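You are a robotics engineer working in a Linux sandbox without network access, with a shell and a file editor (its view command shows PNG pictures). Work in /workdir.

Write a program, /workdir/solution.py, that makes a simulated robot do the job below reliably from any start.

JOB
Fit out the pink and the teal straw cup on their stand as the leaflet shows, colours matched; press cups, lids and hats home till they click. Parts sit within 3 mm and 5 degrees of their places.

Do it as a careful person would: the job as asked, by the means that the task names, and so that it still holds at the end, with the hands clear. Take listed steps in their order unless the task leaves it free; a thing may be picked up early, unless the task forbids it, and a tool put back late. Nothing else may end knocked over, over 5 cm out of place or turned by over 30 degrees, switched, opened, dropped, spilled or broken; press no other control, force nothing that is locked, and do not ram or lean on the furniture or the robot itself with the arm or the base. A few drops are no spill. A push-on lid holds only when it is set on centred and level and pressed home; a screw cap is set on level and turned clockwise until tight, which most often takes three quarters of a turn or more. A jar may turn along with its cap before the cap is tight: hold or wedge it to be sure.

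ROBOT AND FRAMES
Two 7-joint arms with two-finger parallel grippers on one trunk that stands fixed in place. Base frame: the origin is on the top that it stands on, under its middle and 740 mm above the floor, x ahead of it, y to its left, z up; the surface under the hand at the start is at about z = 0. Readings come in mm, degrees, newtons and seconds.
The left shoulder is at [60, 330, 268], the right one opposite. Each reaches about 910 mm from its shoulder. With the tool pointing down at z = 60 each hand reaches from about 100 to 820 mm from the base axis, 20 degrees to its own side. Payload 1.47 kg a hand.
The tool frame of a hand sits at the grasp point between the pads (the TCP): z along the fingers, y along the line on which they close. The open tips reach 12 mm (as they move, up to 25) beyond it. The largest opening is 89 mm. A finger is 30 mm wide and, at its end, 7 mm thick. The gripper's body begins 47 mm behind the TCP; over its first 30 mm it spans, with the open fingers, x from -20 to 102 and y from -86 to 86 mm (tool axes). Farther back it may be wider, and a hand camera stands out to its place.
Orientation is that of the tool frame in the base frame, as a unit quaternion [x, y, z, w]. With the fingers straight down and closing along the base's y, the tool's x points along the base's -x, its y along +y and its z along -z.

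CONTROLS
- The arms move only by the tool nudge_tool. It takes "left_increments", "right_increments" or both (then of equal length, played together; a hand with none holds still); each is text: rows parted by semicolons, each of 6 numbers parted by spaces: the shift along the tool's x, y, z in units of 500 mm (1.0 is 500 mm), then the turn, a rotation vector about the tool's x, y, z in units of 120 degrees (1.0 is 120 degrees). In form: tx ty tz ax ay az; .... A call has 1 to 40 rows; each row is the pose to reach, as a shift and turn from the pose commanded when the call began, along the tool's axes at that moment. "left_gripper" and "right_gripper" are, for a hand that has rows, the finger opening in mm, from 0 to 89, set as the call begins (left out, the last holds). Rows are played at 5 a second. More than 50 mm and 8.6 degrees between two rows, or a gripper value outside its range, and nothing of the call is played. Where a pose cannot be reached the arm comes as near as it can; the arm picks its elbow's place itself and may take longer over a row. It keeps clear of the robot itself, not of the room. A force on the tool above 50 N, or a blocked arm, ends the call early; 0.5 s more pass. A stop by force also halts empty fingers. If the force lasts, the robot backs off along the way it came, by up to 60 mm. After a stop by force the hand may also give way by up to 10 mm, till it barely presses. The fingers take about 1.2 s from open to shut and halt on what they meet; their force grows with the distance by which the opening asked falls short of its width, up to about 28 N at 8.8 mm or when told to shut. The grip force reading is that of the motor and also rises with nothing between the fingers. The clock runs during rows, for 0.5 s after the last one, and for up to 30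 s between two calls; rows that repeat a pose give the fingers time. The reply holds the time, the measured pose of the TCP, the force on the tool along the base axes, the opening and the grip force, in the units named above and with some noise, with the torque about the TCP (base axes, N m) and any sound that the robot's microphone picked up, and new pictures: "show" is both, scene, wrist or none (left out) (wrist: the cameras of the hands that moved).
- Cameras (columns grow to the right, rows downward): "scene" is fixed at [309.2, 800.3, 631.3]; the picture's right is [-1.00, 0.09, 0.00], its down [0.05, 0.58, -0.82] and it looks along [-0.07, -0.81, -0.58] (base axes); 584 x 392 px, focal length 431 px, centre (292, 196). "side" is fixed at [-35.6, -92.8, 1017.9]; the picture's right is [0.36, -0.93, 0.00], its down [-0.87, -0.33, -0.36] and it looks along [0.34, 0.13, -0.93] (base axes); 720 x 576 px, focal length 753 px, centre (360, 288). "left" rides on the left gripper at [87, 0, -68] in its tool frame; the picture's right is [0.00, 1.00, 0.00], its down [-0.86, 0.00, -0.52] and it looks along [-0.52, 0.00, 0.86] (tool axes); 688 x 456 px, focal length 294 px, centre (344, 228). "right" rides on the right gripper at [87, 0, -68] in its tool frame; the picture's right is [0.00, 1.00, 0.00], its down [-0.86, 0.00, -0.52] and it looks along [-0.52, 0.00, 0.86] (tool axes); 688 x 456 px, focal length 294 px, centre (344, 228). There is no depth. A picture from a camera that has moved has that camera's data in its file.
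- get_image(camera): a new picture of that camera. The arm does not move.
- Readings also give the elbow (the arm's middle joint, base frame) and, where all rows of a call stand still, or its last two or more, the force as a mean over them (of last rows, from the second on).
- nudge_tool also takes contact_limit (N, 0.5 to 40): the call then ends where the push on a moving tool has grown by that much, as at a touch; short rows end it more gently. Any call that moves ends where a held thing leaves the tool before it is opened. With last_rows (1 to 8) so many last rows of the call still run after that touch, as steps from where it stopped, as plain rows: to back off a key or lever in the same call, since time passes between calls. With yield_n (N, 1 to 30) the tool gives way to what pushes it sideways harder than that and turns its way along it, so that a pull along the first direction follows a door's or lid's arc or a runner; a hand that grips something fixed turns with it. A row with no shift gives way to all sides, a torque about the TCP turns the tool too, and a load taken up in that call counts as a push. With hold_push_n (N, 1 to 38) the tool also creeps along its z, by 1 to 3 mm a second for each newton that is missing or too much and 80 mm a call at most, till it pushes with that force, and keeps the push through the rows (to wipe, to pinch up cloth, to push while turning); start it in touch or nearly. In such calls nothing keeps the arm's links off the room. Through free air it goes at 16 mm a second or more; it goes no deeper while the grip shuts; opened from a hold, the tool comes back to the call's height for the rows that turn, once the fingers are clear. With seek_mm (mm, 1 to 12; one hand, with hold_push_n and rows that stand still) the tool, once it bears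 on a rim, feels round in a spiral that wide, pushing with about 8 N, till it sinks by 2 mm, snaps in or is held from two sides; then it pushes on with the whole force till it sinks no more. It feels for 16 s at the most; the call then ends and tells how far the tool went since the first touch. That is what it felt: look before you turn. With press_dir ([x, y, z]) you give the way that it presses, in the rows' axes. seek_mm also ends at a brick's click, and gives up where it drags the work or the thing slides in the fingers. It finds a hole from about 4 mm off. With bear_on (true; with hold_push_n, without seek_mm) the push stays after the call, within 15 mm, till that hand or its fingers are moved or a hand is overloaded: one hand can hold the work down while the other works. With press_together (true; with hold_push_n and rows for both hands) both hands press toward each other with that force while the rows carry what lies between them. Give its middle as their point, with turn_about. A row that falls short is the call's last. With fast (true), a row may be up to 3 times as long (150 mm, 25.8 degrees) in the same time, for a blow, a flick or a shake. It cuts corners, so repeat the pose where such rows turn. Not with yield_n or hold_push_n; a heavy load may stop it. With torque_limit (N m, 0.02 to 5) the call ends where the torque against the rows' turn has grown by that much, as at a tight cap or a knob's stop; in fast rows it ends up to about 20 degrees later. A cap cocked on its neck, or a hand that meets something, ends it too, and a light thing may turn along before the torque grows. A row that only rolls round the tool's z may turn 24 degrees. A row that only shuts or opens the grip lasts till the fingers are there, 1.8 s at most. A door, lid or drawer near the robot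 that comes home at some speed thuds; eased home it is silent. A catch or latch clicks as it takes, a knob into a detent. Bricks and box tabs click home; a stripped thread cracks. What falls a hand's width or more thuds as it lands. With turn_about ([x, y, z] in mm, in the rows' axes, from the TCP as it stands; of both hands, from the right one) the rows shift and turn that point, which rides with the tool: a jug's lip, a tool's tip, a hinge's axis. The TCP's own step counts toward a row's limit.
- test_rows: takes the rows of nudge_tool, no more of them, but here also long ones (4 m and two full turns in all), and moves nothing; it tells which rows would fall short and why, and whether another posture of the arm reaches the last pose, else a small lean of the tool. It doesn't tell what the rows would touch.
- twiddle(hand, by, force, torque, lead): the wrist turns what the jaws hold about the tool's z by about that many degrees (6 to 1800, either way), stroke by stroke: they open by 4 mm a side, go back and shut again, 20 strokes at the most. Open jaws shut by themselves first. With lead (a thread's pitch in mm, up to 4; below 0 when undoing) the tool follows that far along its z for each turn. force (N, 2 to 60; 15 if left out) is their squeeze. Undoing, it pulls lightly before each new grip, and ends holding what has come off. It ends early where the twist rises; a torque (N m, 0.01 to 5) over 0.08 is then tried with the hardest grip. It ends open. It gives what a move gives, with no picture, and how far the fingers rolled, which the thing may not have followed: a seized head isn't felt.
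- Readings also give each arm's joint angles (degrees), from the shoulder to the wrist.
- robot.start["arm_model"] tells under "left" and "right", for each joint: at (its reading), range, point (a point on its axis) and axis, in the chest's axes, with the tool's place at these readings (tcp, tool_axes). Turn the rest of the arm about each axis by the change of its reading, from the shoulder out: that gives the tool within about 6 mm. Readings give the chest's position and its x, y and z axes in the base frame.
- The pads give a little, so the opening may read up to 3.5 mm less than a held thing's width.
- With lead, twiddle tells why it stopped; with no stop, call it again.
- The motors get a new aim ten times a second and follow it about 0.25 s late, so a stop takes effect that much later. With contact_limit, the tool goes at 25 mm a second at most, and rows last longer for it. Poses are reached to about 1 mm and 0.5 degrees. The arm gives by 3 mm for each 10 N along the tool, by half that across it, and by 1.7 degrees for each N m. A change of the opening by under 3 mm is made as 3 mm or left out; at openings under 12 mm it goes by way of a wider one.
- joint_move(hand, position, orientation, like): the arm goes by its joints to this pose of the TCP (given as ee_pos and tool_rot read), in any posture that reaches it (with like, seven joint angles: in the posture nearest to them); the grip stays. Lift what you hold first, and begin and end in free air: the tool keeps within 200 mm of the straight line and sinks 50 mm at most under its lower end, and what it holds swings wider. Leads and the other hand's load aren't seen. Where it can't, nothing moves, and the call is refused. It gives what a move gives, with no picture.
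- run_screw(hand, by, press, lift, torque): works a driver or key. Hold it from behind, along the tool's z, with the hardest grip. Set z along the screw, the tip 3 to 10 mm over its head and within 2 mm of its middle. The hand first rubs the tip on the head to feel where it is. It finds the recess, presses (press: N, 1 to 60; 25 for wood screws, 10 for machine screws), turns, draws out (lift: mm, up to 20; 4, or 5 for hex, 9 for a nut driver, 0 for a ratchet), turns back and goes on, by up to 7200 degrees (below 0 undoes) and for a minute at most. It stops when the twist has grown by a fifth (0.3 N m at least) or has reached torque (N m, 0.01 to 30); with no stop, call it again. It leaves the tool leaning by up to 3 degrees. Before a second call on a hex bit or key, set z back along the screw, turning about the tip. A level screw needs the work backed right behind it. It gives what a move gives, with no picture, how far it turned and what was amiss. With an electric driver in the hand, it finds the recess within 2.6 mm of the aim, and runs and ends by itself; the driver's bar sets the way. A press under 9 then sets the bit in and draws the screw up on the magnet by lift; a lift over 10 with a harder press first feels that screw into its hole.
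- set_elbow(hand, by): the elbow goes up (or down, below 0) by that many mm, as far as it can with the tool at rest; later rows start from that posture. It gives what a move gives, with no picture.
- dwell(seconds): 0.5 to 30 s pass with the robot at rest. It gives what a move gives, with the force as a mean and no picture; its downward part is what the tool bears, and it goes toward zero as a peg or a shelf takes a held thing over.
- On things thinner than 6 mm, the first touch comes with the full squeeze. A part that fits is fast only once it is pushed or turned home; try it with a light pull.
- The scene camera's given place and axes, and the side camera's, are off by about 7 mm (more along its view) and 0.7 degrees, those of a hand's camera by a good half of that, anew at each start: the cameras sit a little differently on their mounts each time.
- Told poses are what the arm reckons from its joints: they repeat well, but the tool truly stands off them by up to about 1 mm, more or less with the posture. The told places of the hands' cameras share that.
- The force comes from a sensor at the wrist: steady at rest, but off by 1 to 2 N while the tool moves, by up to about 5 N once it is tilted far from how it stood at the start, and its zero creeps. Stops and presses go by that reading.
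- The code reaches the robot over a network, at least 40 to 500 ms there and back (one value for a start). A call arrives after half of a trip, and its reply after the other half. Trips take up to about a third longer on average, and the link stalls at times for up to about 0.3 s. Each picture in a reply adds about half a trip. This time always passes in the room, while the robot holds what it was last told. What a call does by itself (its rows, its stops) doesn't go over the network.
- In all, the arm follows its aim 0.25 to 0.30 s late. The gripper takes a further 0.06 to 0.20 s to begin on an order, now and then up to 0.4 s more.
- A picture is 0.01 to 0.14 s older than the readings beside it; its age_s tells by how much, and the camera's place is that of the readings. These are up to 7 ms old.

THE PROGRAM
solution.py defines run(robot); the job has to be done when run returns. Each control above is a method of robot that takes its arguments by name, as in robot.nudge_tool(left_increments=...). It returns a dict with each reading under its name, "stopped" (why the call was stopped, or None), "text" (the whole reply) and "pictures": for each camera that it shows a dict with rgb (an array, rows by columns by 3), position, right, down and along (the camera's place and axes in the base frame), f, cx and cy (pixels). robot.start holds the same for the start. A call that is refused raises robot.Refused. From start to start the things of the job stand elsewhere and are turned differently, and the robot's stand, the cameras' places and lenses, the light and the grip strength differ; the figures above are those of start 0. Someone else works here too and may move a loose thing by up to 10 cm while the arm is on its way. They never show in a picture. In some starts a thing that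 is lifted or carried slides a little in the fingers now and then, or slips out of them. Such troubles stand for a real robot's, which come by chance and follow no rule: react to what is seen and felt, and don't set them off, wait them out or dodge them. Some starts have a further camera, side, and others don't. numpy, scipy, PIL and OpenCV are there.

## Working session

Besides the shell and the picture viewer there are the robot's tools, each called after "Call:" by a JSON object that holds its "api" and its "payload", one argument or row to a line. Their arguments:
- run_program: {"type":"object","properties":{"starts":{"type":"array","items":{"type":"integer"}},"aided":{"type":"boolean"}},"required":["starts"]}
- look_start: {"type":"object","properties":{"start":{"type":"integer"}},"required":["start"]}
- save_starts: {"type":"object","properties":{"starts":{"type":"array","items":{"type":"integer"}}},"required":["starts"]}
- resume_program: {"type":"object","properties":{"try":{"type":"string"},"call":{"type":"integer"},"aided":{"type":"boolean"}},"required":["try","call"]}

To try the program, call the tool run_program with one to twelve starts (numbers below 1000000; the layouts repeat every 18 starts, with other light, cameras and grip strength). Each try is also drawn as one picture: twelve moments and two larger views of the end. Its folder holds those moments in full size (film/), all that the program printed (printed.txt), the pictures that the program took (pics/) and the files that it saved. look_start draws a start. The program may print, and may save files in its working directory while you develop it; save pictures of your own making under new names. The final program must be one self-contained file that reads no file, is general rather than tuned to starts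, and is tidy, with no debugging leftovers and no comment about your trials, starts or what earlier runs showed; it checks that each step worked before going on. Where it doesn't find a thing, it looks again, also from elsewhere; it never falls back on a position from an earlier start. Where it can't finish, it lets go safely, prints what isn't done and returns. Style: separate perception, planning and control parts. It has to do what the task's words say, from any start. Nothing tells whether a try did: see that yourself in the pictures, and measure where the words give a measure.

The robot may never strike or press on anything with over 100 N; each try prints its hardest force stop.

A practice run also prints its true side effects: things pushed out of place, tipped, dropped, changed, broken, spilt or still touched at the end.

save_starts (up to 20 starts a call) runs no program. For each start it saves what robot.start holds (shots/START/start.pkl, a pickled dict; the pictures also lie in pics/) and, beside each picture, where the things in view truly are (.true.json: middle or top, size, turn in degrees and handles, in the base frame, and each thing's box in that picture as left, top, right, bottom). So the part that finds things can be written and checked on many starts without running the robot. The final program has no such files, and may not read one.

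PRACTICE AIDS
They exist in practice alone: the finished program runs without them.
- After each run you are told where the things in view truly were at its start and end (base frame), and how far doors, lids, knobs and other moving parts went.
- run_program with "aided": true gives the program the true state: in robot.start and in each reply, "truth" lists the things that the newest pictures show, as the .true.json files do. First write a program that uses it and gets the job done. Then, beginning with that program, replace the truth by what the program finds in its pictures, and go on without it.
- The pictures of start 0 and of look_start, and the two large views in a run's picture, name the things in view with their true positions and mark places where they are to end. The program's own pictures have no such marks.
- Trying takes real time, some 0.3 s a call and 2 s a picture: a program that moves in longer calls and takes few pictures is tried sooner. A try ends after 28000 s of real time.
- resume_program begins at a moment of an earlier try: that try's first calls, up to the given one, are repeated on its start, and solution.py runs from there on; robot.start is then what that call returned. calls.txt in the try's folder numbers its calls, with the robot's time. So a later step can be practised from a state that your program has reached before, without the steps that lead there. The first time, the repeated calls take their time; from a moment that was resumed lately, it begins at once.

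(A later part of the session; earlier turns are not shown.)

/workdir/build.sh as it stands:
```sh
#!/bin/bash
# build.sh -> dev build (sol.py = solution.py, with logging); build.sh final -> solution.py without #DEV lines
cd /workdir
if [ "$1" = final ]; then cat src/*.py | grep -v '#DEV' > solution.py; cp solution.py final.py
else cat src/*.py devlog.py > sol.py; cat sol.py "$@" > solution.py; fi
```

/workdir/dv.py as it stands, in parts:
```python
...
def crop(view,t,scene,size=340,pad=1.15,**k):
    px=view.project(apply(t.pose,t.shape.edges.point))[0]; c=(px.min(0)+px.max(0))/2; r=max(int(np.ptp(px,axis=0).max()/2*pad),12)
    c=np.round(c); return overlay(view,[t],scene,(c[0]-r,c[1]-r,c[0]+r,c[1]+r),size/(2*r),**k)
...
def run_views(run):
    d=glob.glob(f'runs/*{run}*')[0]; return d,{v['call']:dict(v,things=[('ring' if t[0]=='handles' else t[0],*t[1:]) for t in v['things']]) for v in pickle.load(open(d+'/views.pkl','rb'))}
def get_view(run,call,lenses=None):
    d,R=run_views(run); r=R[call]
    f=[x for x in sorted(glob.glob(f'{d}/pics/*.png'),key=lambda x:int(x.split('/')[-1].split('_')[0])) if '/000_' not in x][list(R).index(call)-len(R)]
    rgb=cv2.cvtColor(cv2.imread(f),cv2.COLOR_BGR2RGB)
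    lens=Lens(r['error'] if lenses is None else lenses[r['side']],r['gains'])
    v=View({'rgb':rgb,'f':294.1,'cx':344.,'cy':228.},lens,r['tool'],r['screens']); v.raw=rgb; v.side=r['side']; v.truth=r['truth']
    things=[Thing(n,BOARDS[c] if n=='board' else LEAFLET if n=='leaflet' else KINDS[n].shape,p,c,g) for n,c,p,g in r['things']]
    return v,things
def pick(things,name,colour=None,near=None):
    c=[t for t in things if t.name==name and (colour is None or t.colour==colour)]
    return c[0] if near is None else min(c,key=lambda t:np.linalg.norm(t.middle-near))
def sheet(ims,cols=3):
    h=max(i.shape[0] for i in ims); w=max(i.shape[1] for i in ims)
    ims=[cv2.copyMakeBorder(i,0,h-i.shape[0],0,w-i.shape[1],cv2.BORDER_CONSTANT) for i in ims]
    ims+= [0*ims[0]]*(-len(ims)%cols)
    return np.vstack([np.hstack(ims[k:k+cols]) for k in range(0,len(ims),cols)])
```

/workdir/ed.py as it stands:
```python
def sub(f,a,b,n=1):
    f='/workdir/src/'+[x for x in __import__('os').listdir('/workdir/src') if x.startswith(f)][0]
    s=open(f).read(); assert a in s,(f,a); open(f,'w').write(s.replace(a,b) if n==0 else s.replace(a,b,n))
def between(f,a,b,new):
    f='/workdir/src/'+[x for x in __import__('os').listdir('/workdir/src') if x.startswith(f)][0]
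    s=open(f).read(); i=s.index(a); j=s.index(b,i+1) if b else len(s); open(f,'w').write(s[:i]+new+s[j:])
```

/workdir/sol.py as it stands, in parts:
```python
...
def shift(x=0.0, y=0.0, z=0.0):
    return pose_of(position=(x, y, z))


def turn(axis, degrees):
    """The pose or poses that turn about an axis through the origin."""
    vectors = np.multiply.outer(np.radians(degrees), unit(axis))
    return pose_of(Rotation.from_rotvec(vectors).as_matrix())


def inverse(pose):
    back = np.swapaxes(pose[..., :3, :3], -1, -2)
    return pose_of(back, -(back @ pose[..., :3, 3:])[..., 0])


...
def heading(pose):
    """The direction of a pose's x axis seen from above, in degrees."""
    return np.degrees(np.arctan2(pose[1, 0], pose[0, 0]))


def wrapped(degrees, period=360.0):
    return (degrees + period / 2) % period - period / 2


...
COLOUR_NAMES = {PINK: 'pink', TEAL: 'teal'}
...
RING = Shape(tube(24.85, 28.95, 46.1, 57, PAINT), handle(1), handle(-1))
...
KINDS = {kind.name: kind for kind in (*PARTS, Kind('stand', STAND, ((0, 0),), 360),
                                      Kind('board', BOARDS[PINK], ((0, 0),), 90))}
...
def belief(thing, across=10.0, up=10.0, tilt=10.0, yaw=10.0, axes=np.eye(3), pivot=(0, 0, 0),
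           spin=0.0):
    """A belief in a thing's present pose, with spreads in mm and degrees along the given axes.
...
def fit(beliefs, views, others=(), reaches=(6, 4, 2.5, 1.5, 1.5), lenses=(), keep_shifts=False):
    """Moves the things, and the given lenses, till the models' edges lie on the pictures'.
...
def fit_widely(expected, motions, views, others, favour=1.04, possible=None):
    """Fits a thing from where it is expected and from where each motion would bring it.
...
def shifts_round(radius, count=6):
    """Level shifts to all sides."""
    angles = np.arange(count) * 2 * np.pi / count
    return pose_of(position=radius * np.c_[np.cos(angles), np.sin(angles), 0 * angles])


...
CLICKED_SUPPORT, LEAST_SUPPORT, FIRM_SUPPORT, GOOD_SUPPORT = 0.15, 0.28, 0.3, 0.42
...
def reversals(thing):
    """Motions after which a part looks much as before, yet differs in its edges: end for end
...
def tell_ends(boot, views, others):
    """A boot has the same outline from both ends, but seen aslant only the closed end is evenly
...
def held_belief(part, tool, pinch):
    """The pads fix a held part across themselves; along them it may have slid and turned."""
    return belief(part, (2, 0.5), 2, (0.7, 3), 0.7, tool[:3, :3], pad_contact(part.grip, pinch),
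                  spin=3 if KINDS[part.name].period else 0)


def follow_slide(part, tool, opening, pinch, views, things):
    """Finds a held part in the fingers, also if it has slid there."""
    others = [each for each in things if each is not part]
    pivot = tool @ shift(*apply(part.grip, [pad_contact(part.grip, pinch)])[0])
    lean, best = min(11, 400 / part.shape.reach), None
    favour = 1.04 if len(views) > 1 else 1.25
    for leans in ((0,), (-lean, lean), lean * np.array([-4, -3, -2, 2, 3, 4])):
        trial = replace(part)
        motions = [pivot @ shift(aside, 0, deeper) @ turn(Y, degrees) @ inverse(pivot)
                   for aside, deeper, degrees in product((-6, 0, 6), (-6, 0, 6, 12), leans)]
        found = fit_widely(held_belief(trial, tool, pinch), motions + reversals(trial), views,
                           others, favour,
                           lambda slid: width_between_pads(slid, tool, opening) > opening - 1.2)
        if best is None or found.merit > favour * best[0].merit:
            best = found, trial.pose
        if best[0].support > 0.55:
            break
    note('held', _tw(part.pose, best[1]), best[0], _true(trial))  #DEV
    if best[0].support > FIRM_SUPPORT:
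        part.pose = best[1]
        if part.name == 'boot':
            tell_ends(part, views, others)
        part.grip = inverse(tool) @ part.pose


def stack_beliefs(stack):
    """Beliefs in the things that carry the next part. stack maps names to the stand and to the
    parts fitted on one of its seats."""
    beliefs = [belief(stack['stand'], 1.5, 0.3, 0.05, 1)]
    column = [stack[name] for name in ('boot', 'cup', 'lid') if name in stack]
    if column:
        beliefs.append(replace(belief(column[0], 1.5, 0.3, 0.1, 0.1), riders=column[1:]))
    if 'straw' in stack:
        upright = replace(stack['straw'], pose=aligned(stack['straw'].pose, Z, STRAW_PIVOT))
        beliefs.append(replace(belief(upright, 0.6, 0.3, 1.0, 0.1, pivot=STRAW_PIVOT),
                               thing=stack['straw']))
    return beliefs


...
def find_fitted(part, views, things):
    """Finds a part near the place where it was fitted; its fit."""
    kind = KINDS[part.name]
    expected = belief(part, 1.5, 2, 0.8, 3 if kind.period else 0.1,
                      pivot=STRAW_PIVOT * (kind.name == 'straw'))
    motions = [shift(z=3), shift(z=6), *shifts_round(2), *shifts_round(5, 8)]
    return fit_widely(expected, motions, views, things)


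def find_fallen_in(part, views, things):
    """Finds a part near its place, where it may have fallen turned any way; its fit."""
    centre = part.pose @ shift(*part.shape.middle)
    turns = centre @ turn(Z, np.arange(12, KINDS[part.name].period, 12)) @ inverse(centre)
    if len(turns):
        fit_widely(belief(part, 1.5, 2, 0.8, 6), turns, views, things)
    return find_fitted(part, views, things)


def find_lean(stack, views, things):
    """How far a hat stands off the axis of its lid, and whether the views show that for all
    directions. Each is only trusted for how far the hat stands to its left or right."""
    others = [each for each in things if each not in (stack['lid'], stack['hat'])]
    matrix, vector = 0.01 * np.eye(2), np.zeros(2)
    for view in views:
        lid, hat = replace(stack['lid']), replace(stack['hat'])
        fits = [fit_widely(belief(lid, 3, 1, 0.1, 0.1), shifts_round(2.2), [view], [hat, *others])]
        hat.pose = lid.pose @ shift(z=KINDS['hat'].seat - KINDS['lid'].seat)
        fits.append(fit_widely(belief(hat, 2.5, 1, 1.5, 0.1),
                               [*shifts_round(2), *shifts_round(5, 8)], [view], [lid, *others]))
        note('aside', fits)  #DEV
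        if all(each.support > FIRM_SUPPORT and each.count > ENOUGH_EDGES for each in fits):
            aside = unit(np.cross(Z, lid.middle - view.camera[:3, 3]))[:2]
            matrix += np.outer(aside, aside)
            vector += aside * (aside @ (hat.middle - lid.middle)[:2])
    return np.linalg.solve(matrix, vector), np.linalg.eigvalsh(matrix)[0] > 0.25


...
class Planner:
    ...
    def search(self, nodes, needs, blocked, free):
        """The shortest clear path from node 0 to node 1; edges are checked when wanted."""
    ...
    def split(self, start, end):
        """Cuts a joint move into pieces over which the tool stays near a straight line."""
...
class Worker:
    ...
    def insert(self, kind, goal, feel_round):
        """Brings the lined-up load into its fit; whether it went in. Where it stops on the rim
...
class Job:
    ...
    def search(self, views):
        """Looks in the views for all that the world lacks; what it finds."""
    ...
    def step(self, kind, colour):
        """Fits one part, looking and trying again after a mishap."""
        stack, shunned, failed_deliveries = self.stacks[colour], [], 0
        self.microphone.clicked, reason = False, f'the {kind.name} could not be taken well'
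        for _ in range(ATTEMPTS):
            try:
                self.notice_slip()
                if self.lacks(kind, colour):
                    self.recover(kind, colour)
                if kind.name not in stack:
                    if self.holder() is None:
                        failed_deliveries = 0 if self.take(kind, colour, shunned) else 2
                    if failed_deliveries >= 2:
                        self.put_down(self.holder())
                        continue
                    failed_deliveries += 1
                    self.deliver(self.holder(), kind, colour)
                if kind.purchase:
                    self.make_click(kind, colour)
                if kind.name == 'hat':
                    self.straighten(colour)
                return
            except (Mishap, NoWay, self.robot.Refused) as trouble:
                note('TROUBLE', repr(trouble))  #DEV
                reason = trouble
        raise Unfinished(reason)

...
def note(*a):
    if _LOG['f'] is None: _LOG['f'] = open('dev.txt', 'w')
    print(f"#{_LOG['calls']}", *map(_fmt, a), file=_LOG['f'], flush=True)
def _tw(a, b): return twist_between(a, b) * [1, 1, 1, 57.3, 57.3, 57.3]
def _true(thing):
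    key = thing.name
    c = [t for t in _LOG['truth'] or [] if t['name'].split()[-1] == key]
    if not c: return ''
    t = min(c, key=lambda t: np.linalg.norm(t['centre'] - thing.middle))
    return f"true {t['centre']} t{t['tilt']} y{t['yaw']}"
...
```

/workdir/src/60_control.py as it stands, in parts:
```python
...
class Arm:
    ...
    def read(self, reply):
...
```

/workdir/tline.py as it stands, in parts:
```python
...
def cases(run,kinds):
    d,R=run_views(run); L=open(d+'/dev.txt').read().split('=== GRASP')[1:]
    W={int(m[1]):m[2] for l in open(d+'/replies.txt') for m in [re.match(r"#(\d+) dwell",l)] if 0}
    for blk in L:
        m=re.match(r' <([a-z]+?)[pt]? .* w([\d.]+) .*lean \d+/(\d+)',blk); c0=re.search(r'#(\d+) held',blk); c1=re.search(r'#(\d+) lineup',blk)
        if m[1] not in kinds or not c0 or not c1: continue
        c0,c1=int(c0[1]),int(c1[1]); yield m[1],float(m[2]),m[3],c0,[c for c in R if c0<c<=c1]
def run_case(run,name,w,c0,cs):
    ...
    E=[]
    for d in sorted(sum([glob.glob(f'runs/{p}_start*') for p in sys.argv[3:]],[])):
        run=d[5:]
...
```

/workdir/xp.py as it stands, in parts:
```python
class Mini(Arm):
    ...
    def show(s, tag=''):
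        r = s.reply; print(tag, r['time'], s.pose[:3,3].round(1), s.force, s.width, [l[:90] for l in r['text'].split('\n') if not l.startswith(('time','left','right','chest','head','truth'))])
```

```bash
cd /workdir; cat > tr2.py <<'E'
from tline import *
M.note_lineup=lambda *a:0; M.note=lambda *a:0
ims=[]
for run,c in [('028_start190',286),('034_start370',293),('034_start377',235),('034_start377',315)]:
    d,R=run_views(run); cs=[k for k in R if c-3<=k<=c]
    vs=[get_view(run,k) for k in cs]; things=vs[0][1]; views=[v for v,_ in vs]
    m=re.search(r'#%d (?:result|lineup) <\S+ (\[.*?\]) \S+ h(\S+)>'%c,open(d+'/dev.txt').read())
    ring=pick(things,'ring',near=np.array(eval(m[1]))); ring.pose=shift(*eval(m[1]))@turn(Z,float(m[2]))@shift(*-RING.middle); p0=ring.pose
    for spin in (0,-5,5,-10,10):
        ring.pose=p0@turn(Z,spin); f=fit([belief(ring,1.5,2,0.8,3)],views,things)[0]
        print(run,c,spin,round(heading(ring.pose)-heading(p0),1),round(f.support,2),f.count)
    ring.pose=p0
    ims+=[crop(v,ring,things,size=460) for v in views]
cv2.imwrite('v/ring.png',sheet(ims,4))
E
python3 tr2.py;  awk -F'[# ]' '$2>=255 && $2<=287' runs/028_start190/dev.txt | cut -c1-200; awk -F'[# ]' '$2>=262 && $2<=293' runs/034_start370/dev.txt | grep -E "ring|held" | cut -c1-200;awk -F'[# ]' '$2>=205 && $2<=222 || $2>=281 && $2<=315' runs/034_start377/dev.txt | grep -E "ring|held" | cut -c1-200
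```

```text
028_start190 286 0 0.2 0.32 427
028_start190 286 -5 -9.7 0.44 427
028_start190 286 5 0.5 0.31 423
028_start190 286 -10 -9.7 0.44 425
028_start190 286 10 9.5 0.26 428
034_start370 293 0 -0.3 0.34 419
034_start370 293 -5 -0.7 0.33 421
034_start370 293 5 0.2 0.32 413
034_start370 293 -10 -5.3 0.25 433
034_start370 293 10 9.6 0.23 415
034_start377 235 0 -5.2 0.57 462
034_start377 235 -5 -5.3 0.57 458
034_start377 235 5 3.0 0.41 450
034_start377 235 -10 -5.6 0.56 463
034_start377 235 10 10.7 0.35 459
034_start377 315 0 0.1 0.45 400
034_start377 315 -5 0.1 0.44 404
034_start377 315 5 0.1 0.45 401
034_start377 315 -10 -10.1 0.3 397
034_start377 315 10 10.1 0.26 370
#256 still <handlest [417.5, 327.4, 40.7] t0.1 h97> <handlest [417.0, 328.1, 40.9] t0.2 h97> [0.73/291]
#256 still <lidt [309.9, 247.3, 16.9] t0.0 h-10> <lidt [309.1, 248.0, 16.9] t0.1 h-10> [0.93/103]
#256 still <charm [237.3, 356.2, 20.9] t0.0 h37> <charm [236.5, 356.7, 20.9] t0.0 h37> [0.73/277]
#256 still <hatt [217.7, 395.6, 13.6] t106.7 h40> <hatt [215.6, 396.6, 13.6] t106.8 h39> [0.75/78]
#259 still <handlest [417.0, 328.1, 40.9] t0.2 h97> <handlest [417.3, 327.9, 41.0] t0.3 h97> [0.70/324]
#259 still <handlest [417.3, 327.9, 41.0] t0.3 h97> <handlest [417.2, 327.9, 41.2] t0.5 h97> [0.72/613]
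#270 held [0.16, 0.22, 0.75, -0.05, 0.18, 2.14] [0.39/338] true [257.0, 87.0, 175.0] t1 y-173.0
#270 still <stand [322.6, 103.2, 12.5] t0.0 h-166> <stand [323.1, 102.9, 12.5] t0.0 h-166> [0.76/244]
#277 held [0.29, -0.01, -0.29, -0.3, 0.16, -0.09] [0.40/461] true [257.0, 87.0, 137.0] t1 y-173.0
#277 lineup <handlest [258.5, 86.9, 138.9] t0.9 h17> true [257.0, 87.0, 137.0] t1 y-173.0 [0.35/458] [0.63/734] [0.54/613] <cupt [257.7, 86.2, 78.2] t0.4 h-76> true [257.0, 87.0, 78.0] t0 y-157.0
#280 felt 1.8
#286 result <handlest [257.0, 85.3, 99.7] t0.8 h14> true [256.0, 86.0, 100.0] t0 y-176.0 off [-0.72, -0.7, -0.58, -0.53, 0.85, -0.19] [0.32/415]
#287 === GRASP <lidp [338.8, -179.2, 18.0] t0.1 h0>  cost 2.9 w56.8 open75 lean 0/0 grip [0.0, 0.0, 27.9] cpu 193
#262 still <ringt [417.8, 326.4, 39.8] t0.0 h97> <ringt [417.5, 326.7, 40.0] t0.1 h97> [0.73/239]
#266 still <ringt [417.5, 326.7, 40.0] t0.0 h97> <ringt [417.3, 326.5, 40.1] t0.1 h97> [0.69/268]
#266 still <ringt [417.3, 326.5, 40.1] t0.0 h97> <ringt [417.4, 326.5, 40.3] t0.2 h97> [0.62/604]
#277 held [-0.29, -0.53, 1.49, -0.73, 0.86, -3.59] [0.32/342] true [257.0, 86.0, 176.0] t0 y-169.0
#284 held [0.95, 0.01, 1.6, -0.34, 0.11, -0.62] [0.37/465] true [257.0, 86.0, 137.0] t0 y-169.0
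#284 lineup <ringt [257.1, 85.2, 138.4] t0.7 h13> true [257.0, 86.0, 137.0] t0 y-169.0 [0.36/465] [0.57/746] [0.49/598] <cupt [257.8, 85.4, 78.4] t0.4 h-75> true [257.0, 86.0, 78.0] t0 y-159.0
#293 result <ringt [257.4, 85.3, 99.9] t0.3 h12> true [258.0, 86.0, 100.0] t0 y-168.0 off [-0.99, 0.43, -0.22, -0.19, 0.34, -2.62] [0.32/432]
#209 === GRASP <ringp [429.6, -167.4, 40.9] t0.0 h92>  cost 5.4 w57.9 open76 lean 0/0 grip [0.0, -0.0, 68.8] cpu 184
#213 still <ringp [429.6, -167.4, 40.9] t0.0 h92> <ringp [429.7, -167.5, 41.0] t0.1 h92> [0.77/282]
#217 still <ringp [429.7, -167.5, 41.0] t0.0 h92> <ringp [429.3, -167.3, 41.0] t0.1 h92> [0.76/298]
#217 still <ringp [429.3, -167.3, 41.0] t0.0 h92> <ringp [429.5, -167.4, 41.0] t0.2 h92> [0.77/580]
#281 === GRASP <ringt [384.0, 280.4, 39.9] t0.0 h91>  cost 5.4 w57.9 open76 lean 0/0 grip [0.0, -0.0, 68.8] cpu 232
#285 still <ringt [384.0, 280.4, 39.9] t0.0 h91> <ringt [383.2, 278.7, 40.0] t0.1 h92> [0.68/287]
#289 still <ringt [383.2, 278.7, 40.0] t0.0 h92> <ringt [383.3, 278.9, 40.2] t0.2 h92> [0.70/314]
#289 still <ringt [383.3, 278.9, 40.2] t0.0 h92> <ringt [383.2, 278.7, 40.3] t0.3 h92> [0.69/600]
#300 held [0.2, -1.38, 0.81, -1.31, -0.07, 0.81] [0.33/339] true [392.0, -9.0, 177.0] t1 y-90.0
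#306 held [0.78, 1.6, 1.46, -0.22, -0.36, 1.31] [0.35/456] true [392.0, -9.0, 138.0] t1 y-90.0
#306 lineup <ringt [392.0, -7.9, 139.4] t0.8 h87> true [392.0, -9.0, 138.0] t1 y-90.0 [0.34/463] [0.61/748] [0.51/639] <cupt [392.0, -10.0, 78.4] t0.1 h-141> true [392.0, -10.0, 78.0] t0 y72.0
#315 result <ringt [391.2, -10.9, 99.3] t0.9 h87> true [392.0, -11.0, 100.0] t0 y-93.0 off [-1.14, -0.97, -0.88, -0.58, 0.87, 3.09] [0.46/403]
```

View /workdir/v/ring.png

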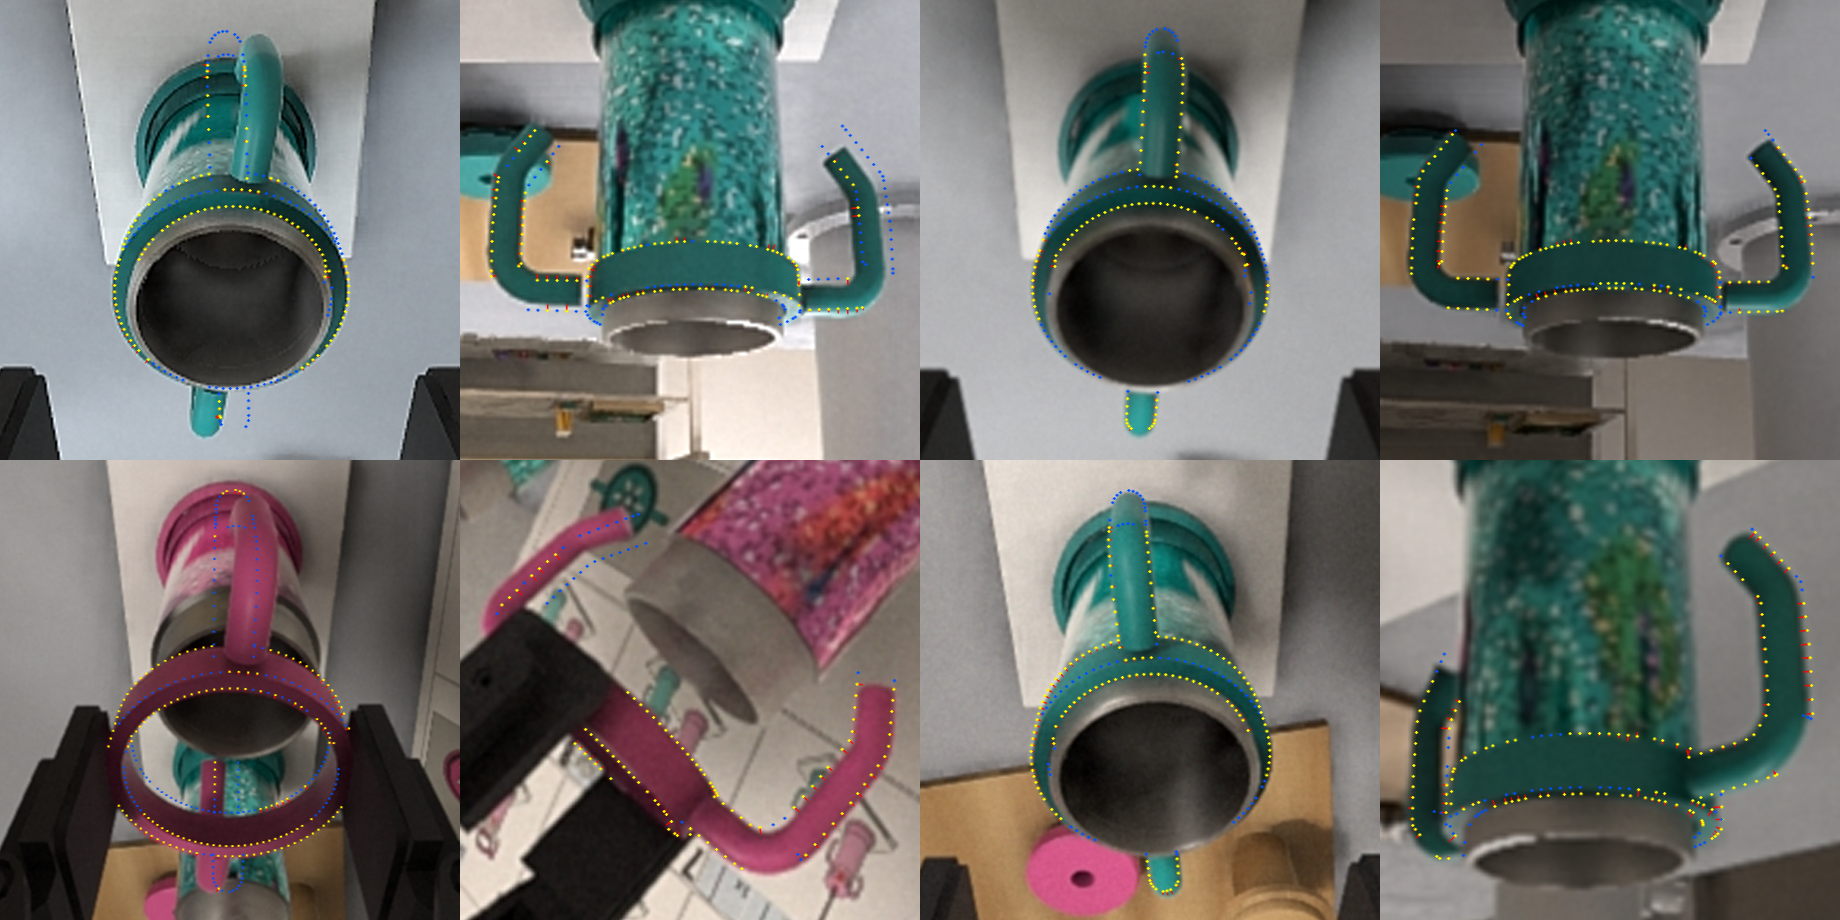

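```bash
cd /workdir; cat > /tmp/e.py <<'E'
import sys; sys.path.insert(0,'/workdir')
from ed import *
sub('47','''def follow_slide(part, tool, opening, pinch, views, things):''','''def spins(part, degrees=(-14, -9, -5, 5, 9, 14)):
    """Motions that turn a part about its own axis; none if that would not show."""
    if not KINDS[part.name].period:
        return []
    return list(part.pose @ turn(Z, np.array(degrees)) @ inverse(part.pose))


def follow_slide(part, tool, opening, pinch, views, things):''')
between('47','''        if best is None or found.merit > favour''','''def stack_beliefs''','''        if spins(trial):
            found = fit_widely(replace(expected, pose=trial.pose), spins(trial), views, others)
        if best is None or found.merit > favour * best[0].merit:
            best = found, trial.pose
        if best[0].support > 0.55:
            break
    note('held', _tw(part.pose, best[1]), best[0], _true(trial))  #DEV
    if best[0].support > FIRM_SUPPORT:
        part.pose = best[1]
        if part.name == 'boot':
            tell_ends(part, views, others)
        part.grip = inverse(tool) @ part.pose


''')
sub('47','''        found = fit_widely(held_belief(trial, tool, pinch), motions + reversals(trial), views,
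                           others, favour,
''','''        expected = held_belief(trial, tool, pinch)
        found = fit_widely(expected, motions + reversals(trial), views, others, favour,
''')
sub('47','''    motions = [shift(z=3), shift(z=6), *shifts_round(2), *shifts_round(5, 8)]
''','''    motions = [shift(z=3), shift(z=6), *shifts_round(2), *shifts_round(5, 8), *spins(part)]
''')
between('47','def find_fallen_in','def find_lean','''def find_fallen_in(part, views, things):
    """Finds a part near its place, where it may have fallen turned any way; its fit."""
    turns = spins(part, np.arange(12, KINDS[part.name].period, 12))
    if turns:
        fit_widely(belief(part, 1.5, 2, 0.8, 6), turns, views, things)
    return find_fitted(part, views, things)


''')
E
cp sol.py sol_prev.py; python3 /tmp/e.py; ./build.sh; sed -n '/^def spins/,/^def stack_beliefs/p' src/47_tracking.py
cat > tyaw2.py <<'E'
import sys
if sys.argv[1]=='old':
    import sol_prev; sys.modules['sol']=sol_prev
from tline import *
M.note_lineup=lambda *a:0; M.note=lambda *a:0
E={'ring':[],'charm':[]}
for d in sorted(sum([glob.glob(f'runs/{p}_start*') for p in sys.argv[2:]],[])):
    run=d[5:]
    try: C=list(cases(run,['ring','charm','handles']))
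    except Exception as e: continue
    for name,w,pitch,c0,cs in C:
        name={'handles':'ring'}.get(name,name)
        try: part,before,mid,T,tilt,ok,views,_=run_case(run,name,w,c0,cs)
        except Exception as e: print(run,c0,repr(e)); continue
        t=min([t for t in views[0].truth if t['name'].split()[-1]==name],key=lambda t:np.linalg.norm(t['centre']-part.middle))
        p=KINDS[name].period; e=wrapped(heading(part.pose)-t['yaw'],p); E[name].append((e,np.linalg.norm(part.middle-T)))
        if abs(e)>1.6 or E[name][-1][1]>2 or not ok: print(sys.argv[1],run,name,c0,round(e,1),(part.middle-T).round(1),ok,flush=True)
for k,v in E.items(): print(sys.argv[1],k,len(v),np.sqrt(np.mean(np.square(v),0)).round(2),np.abs(v).max(0).round(1))
E
(timeout 570 python3 tyaw2.py old 028 033 034 > o0.txt 2>&1 & timeout 570 python3 tyaw2.py new 028 033 034 > o1.txt 2>&1; wait); cat o0.txt o1.txt
```

```text
def spins(part, degrees=(-14, -9, -5, 5, 9, 14)):
    """Motions that turn a part about its own axis; none if that would not show."""
    if not KINDS[part.name].period:
        return []
    return list(part.pose @ turn(Z, np.array(degrees)) @ inverse(part.pose))


def follow_slide(part, tool, opening, pinch, views, things):
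    """Finds a held part in the fingers, also if it has slid there."""
    others = [each for each in things if each is not part]
    pivot = tool @ shift(*apply(part.grip, [pad_contact(part.grip, pinch)])[0])
    lean, best = min(11, 400 / part.shape.reach), None
    favour = 1.04 if len(views) > 1 else 1.25
    for leans in ((0,), (-lean, lean), lean * np.array([-4, -3, -2, 2, 3, 4])):
        trial = replace(part)
        motions = [pivot @ shift(aside, 0, deeper) @ turn(Y, degrees) @ inverse(pivot)
                   for aside, deeper, degrees in product((-6, 0, 6), (-6, 0, 6, 12), leans)]
        expected = held_belief(trial, tool, pinch)
        found = fit_widely(expected, motions + reversals(trial), views, others, favour,
                           lambda slid: width_between_pads(slid, tool, opening) > opening - 1.2)
        if spins(trial):
            found = fit_widely(replace(expected, pose=trial.pose), spins(trial), views, others)
        if best is None or found.merit > favour * best[0].merit:
            best = found, trial.pose
        if best[0].support > 0.55:
            break
    note('held', _tw(part.pose, best[1]), best[0], _true(trial))  #DEV
    if best[0].support > FIRM_SUPPORT:
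        part.pose = best[1]
        if part.name == 'boot':
            tell_ends(part, views, others)
        part.grip = inverse(tool) @ part.pose


def stack_beliefs(stack):
old 028_start190 ring 270 8.3 [ 1.  -0.3  1.5] True
old 033_start368 ring 297 2.4 [0.3 0.5 0.4] True
```

```bash
cd /workdir; export OMP_NUM_THREADS=1 OPENBLAS_NUM_THREADS=1; (timeout 575 python3 tyaw2.py new 034 > o0.txt 2>&1 & timeout 575 python3 tyaw2.py new 033 > o1.txt 2>&1; wait); cat o0.txt o1.txt
```

```text
new ring 21 [0.31 1.27] [0.6 1.9]
new charm 20 [0.3  1.07] [0.6 1.8]
new ring 16 [0.34 0.96] [0.6 1.3]
new charm 16 [0.3  0.86] [0.5 1.5]
```

```bash
cd /workdir; cat > /tmp/e.py <<'E'
import sys; sys.path.insert(0,'/workdir')
from ed import *
sub('80','''                reason = trouble
''','''                print(f'Setback at the {COLOUR_NAMES[colour]} {kind.name}: {trouble}.')
                reason = trouble
''')
E
python3 /tmp/e.py; ./build.sh; python3 -c "import sol"; rm -rf src_v10; cp -r src src_v10
```

```text
(no output)
```

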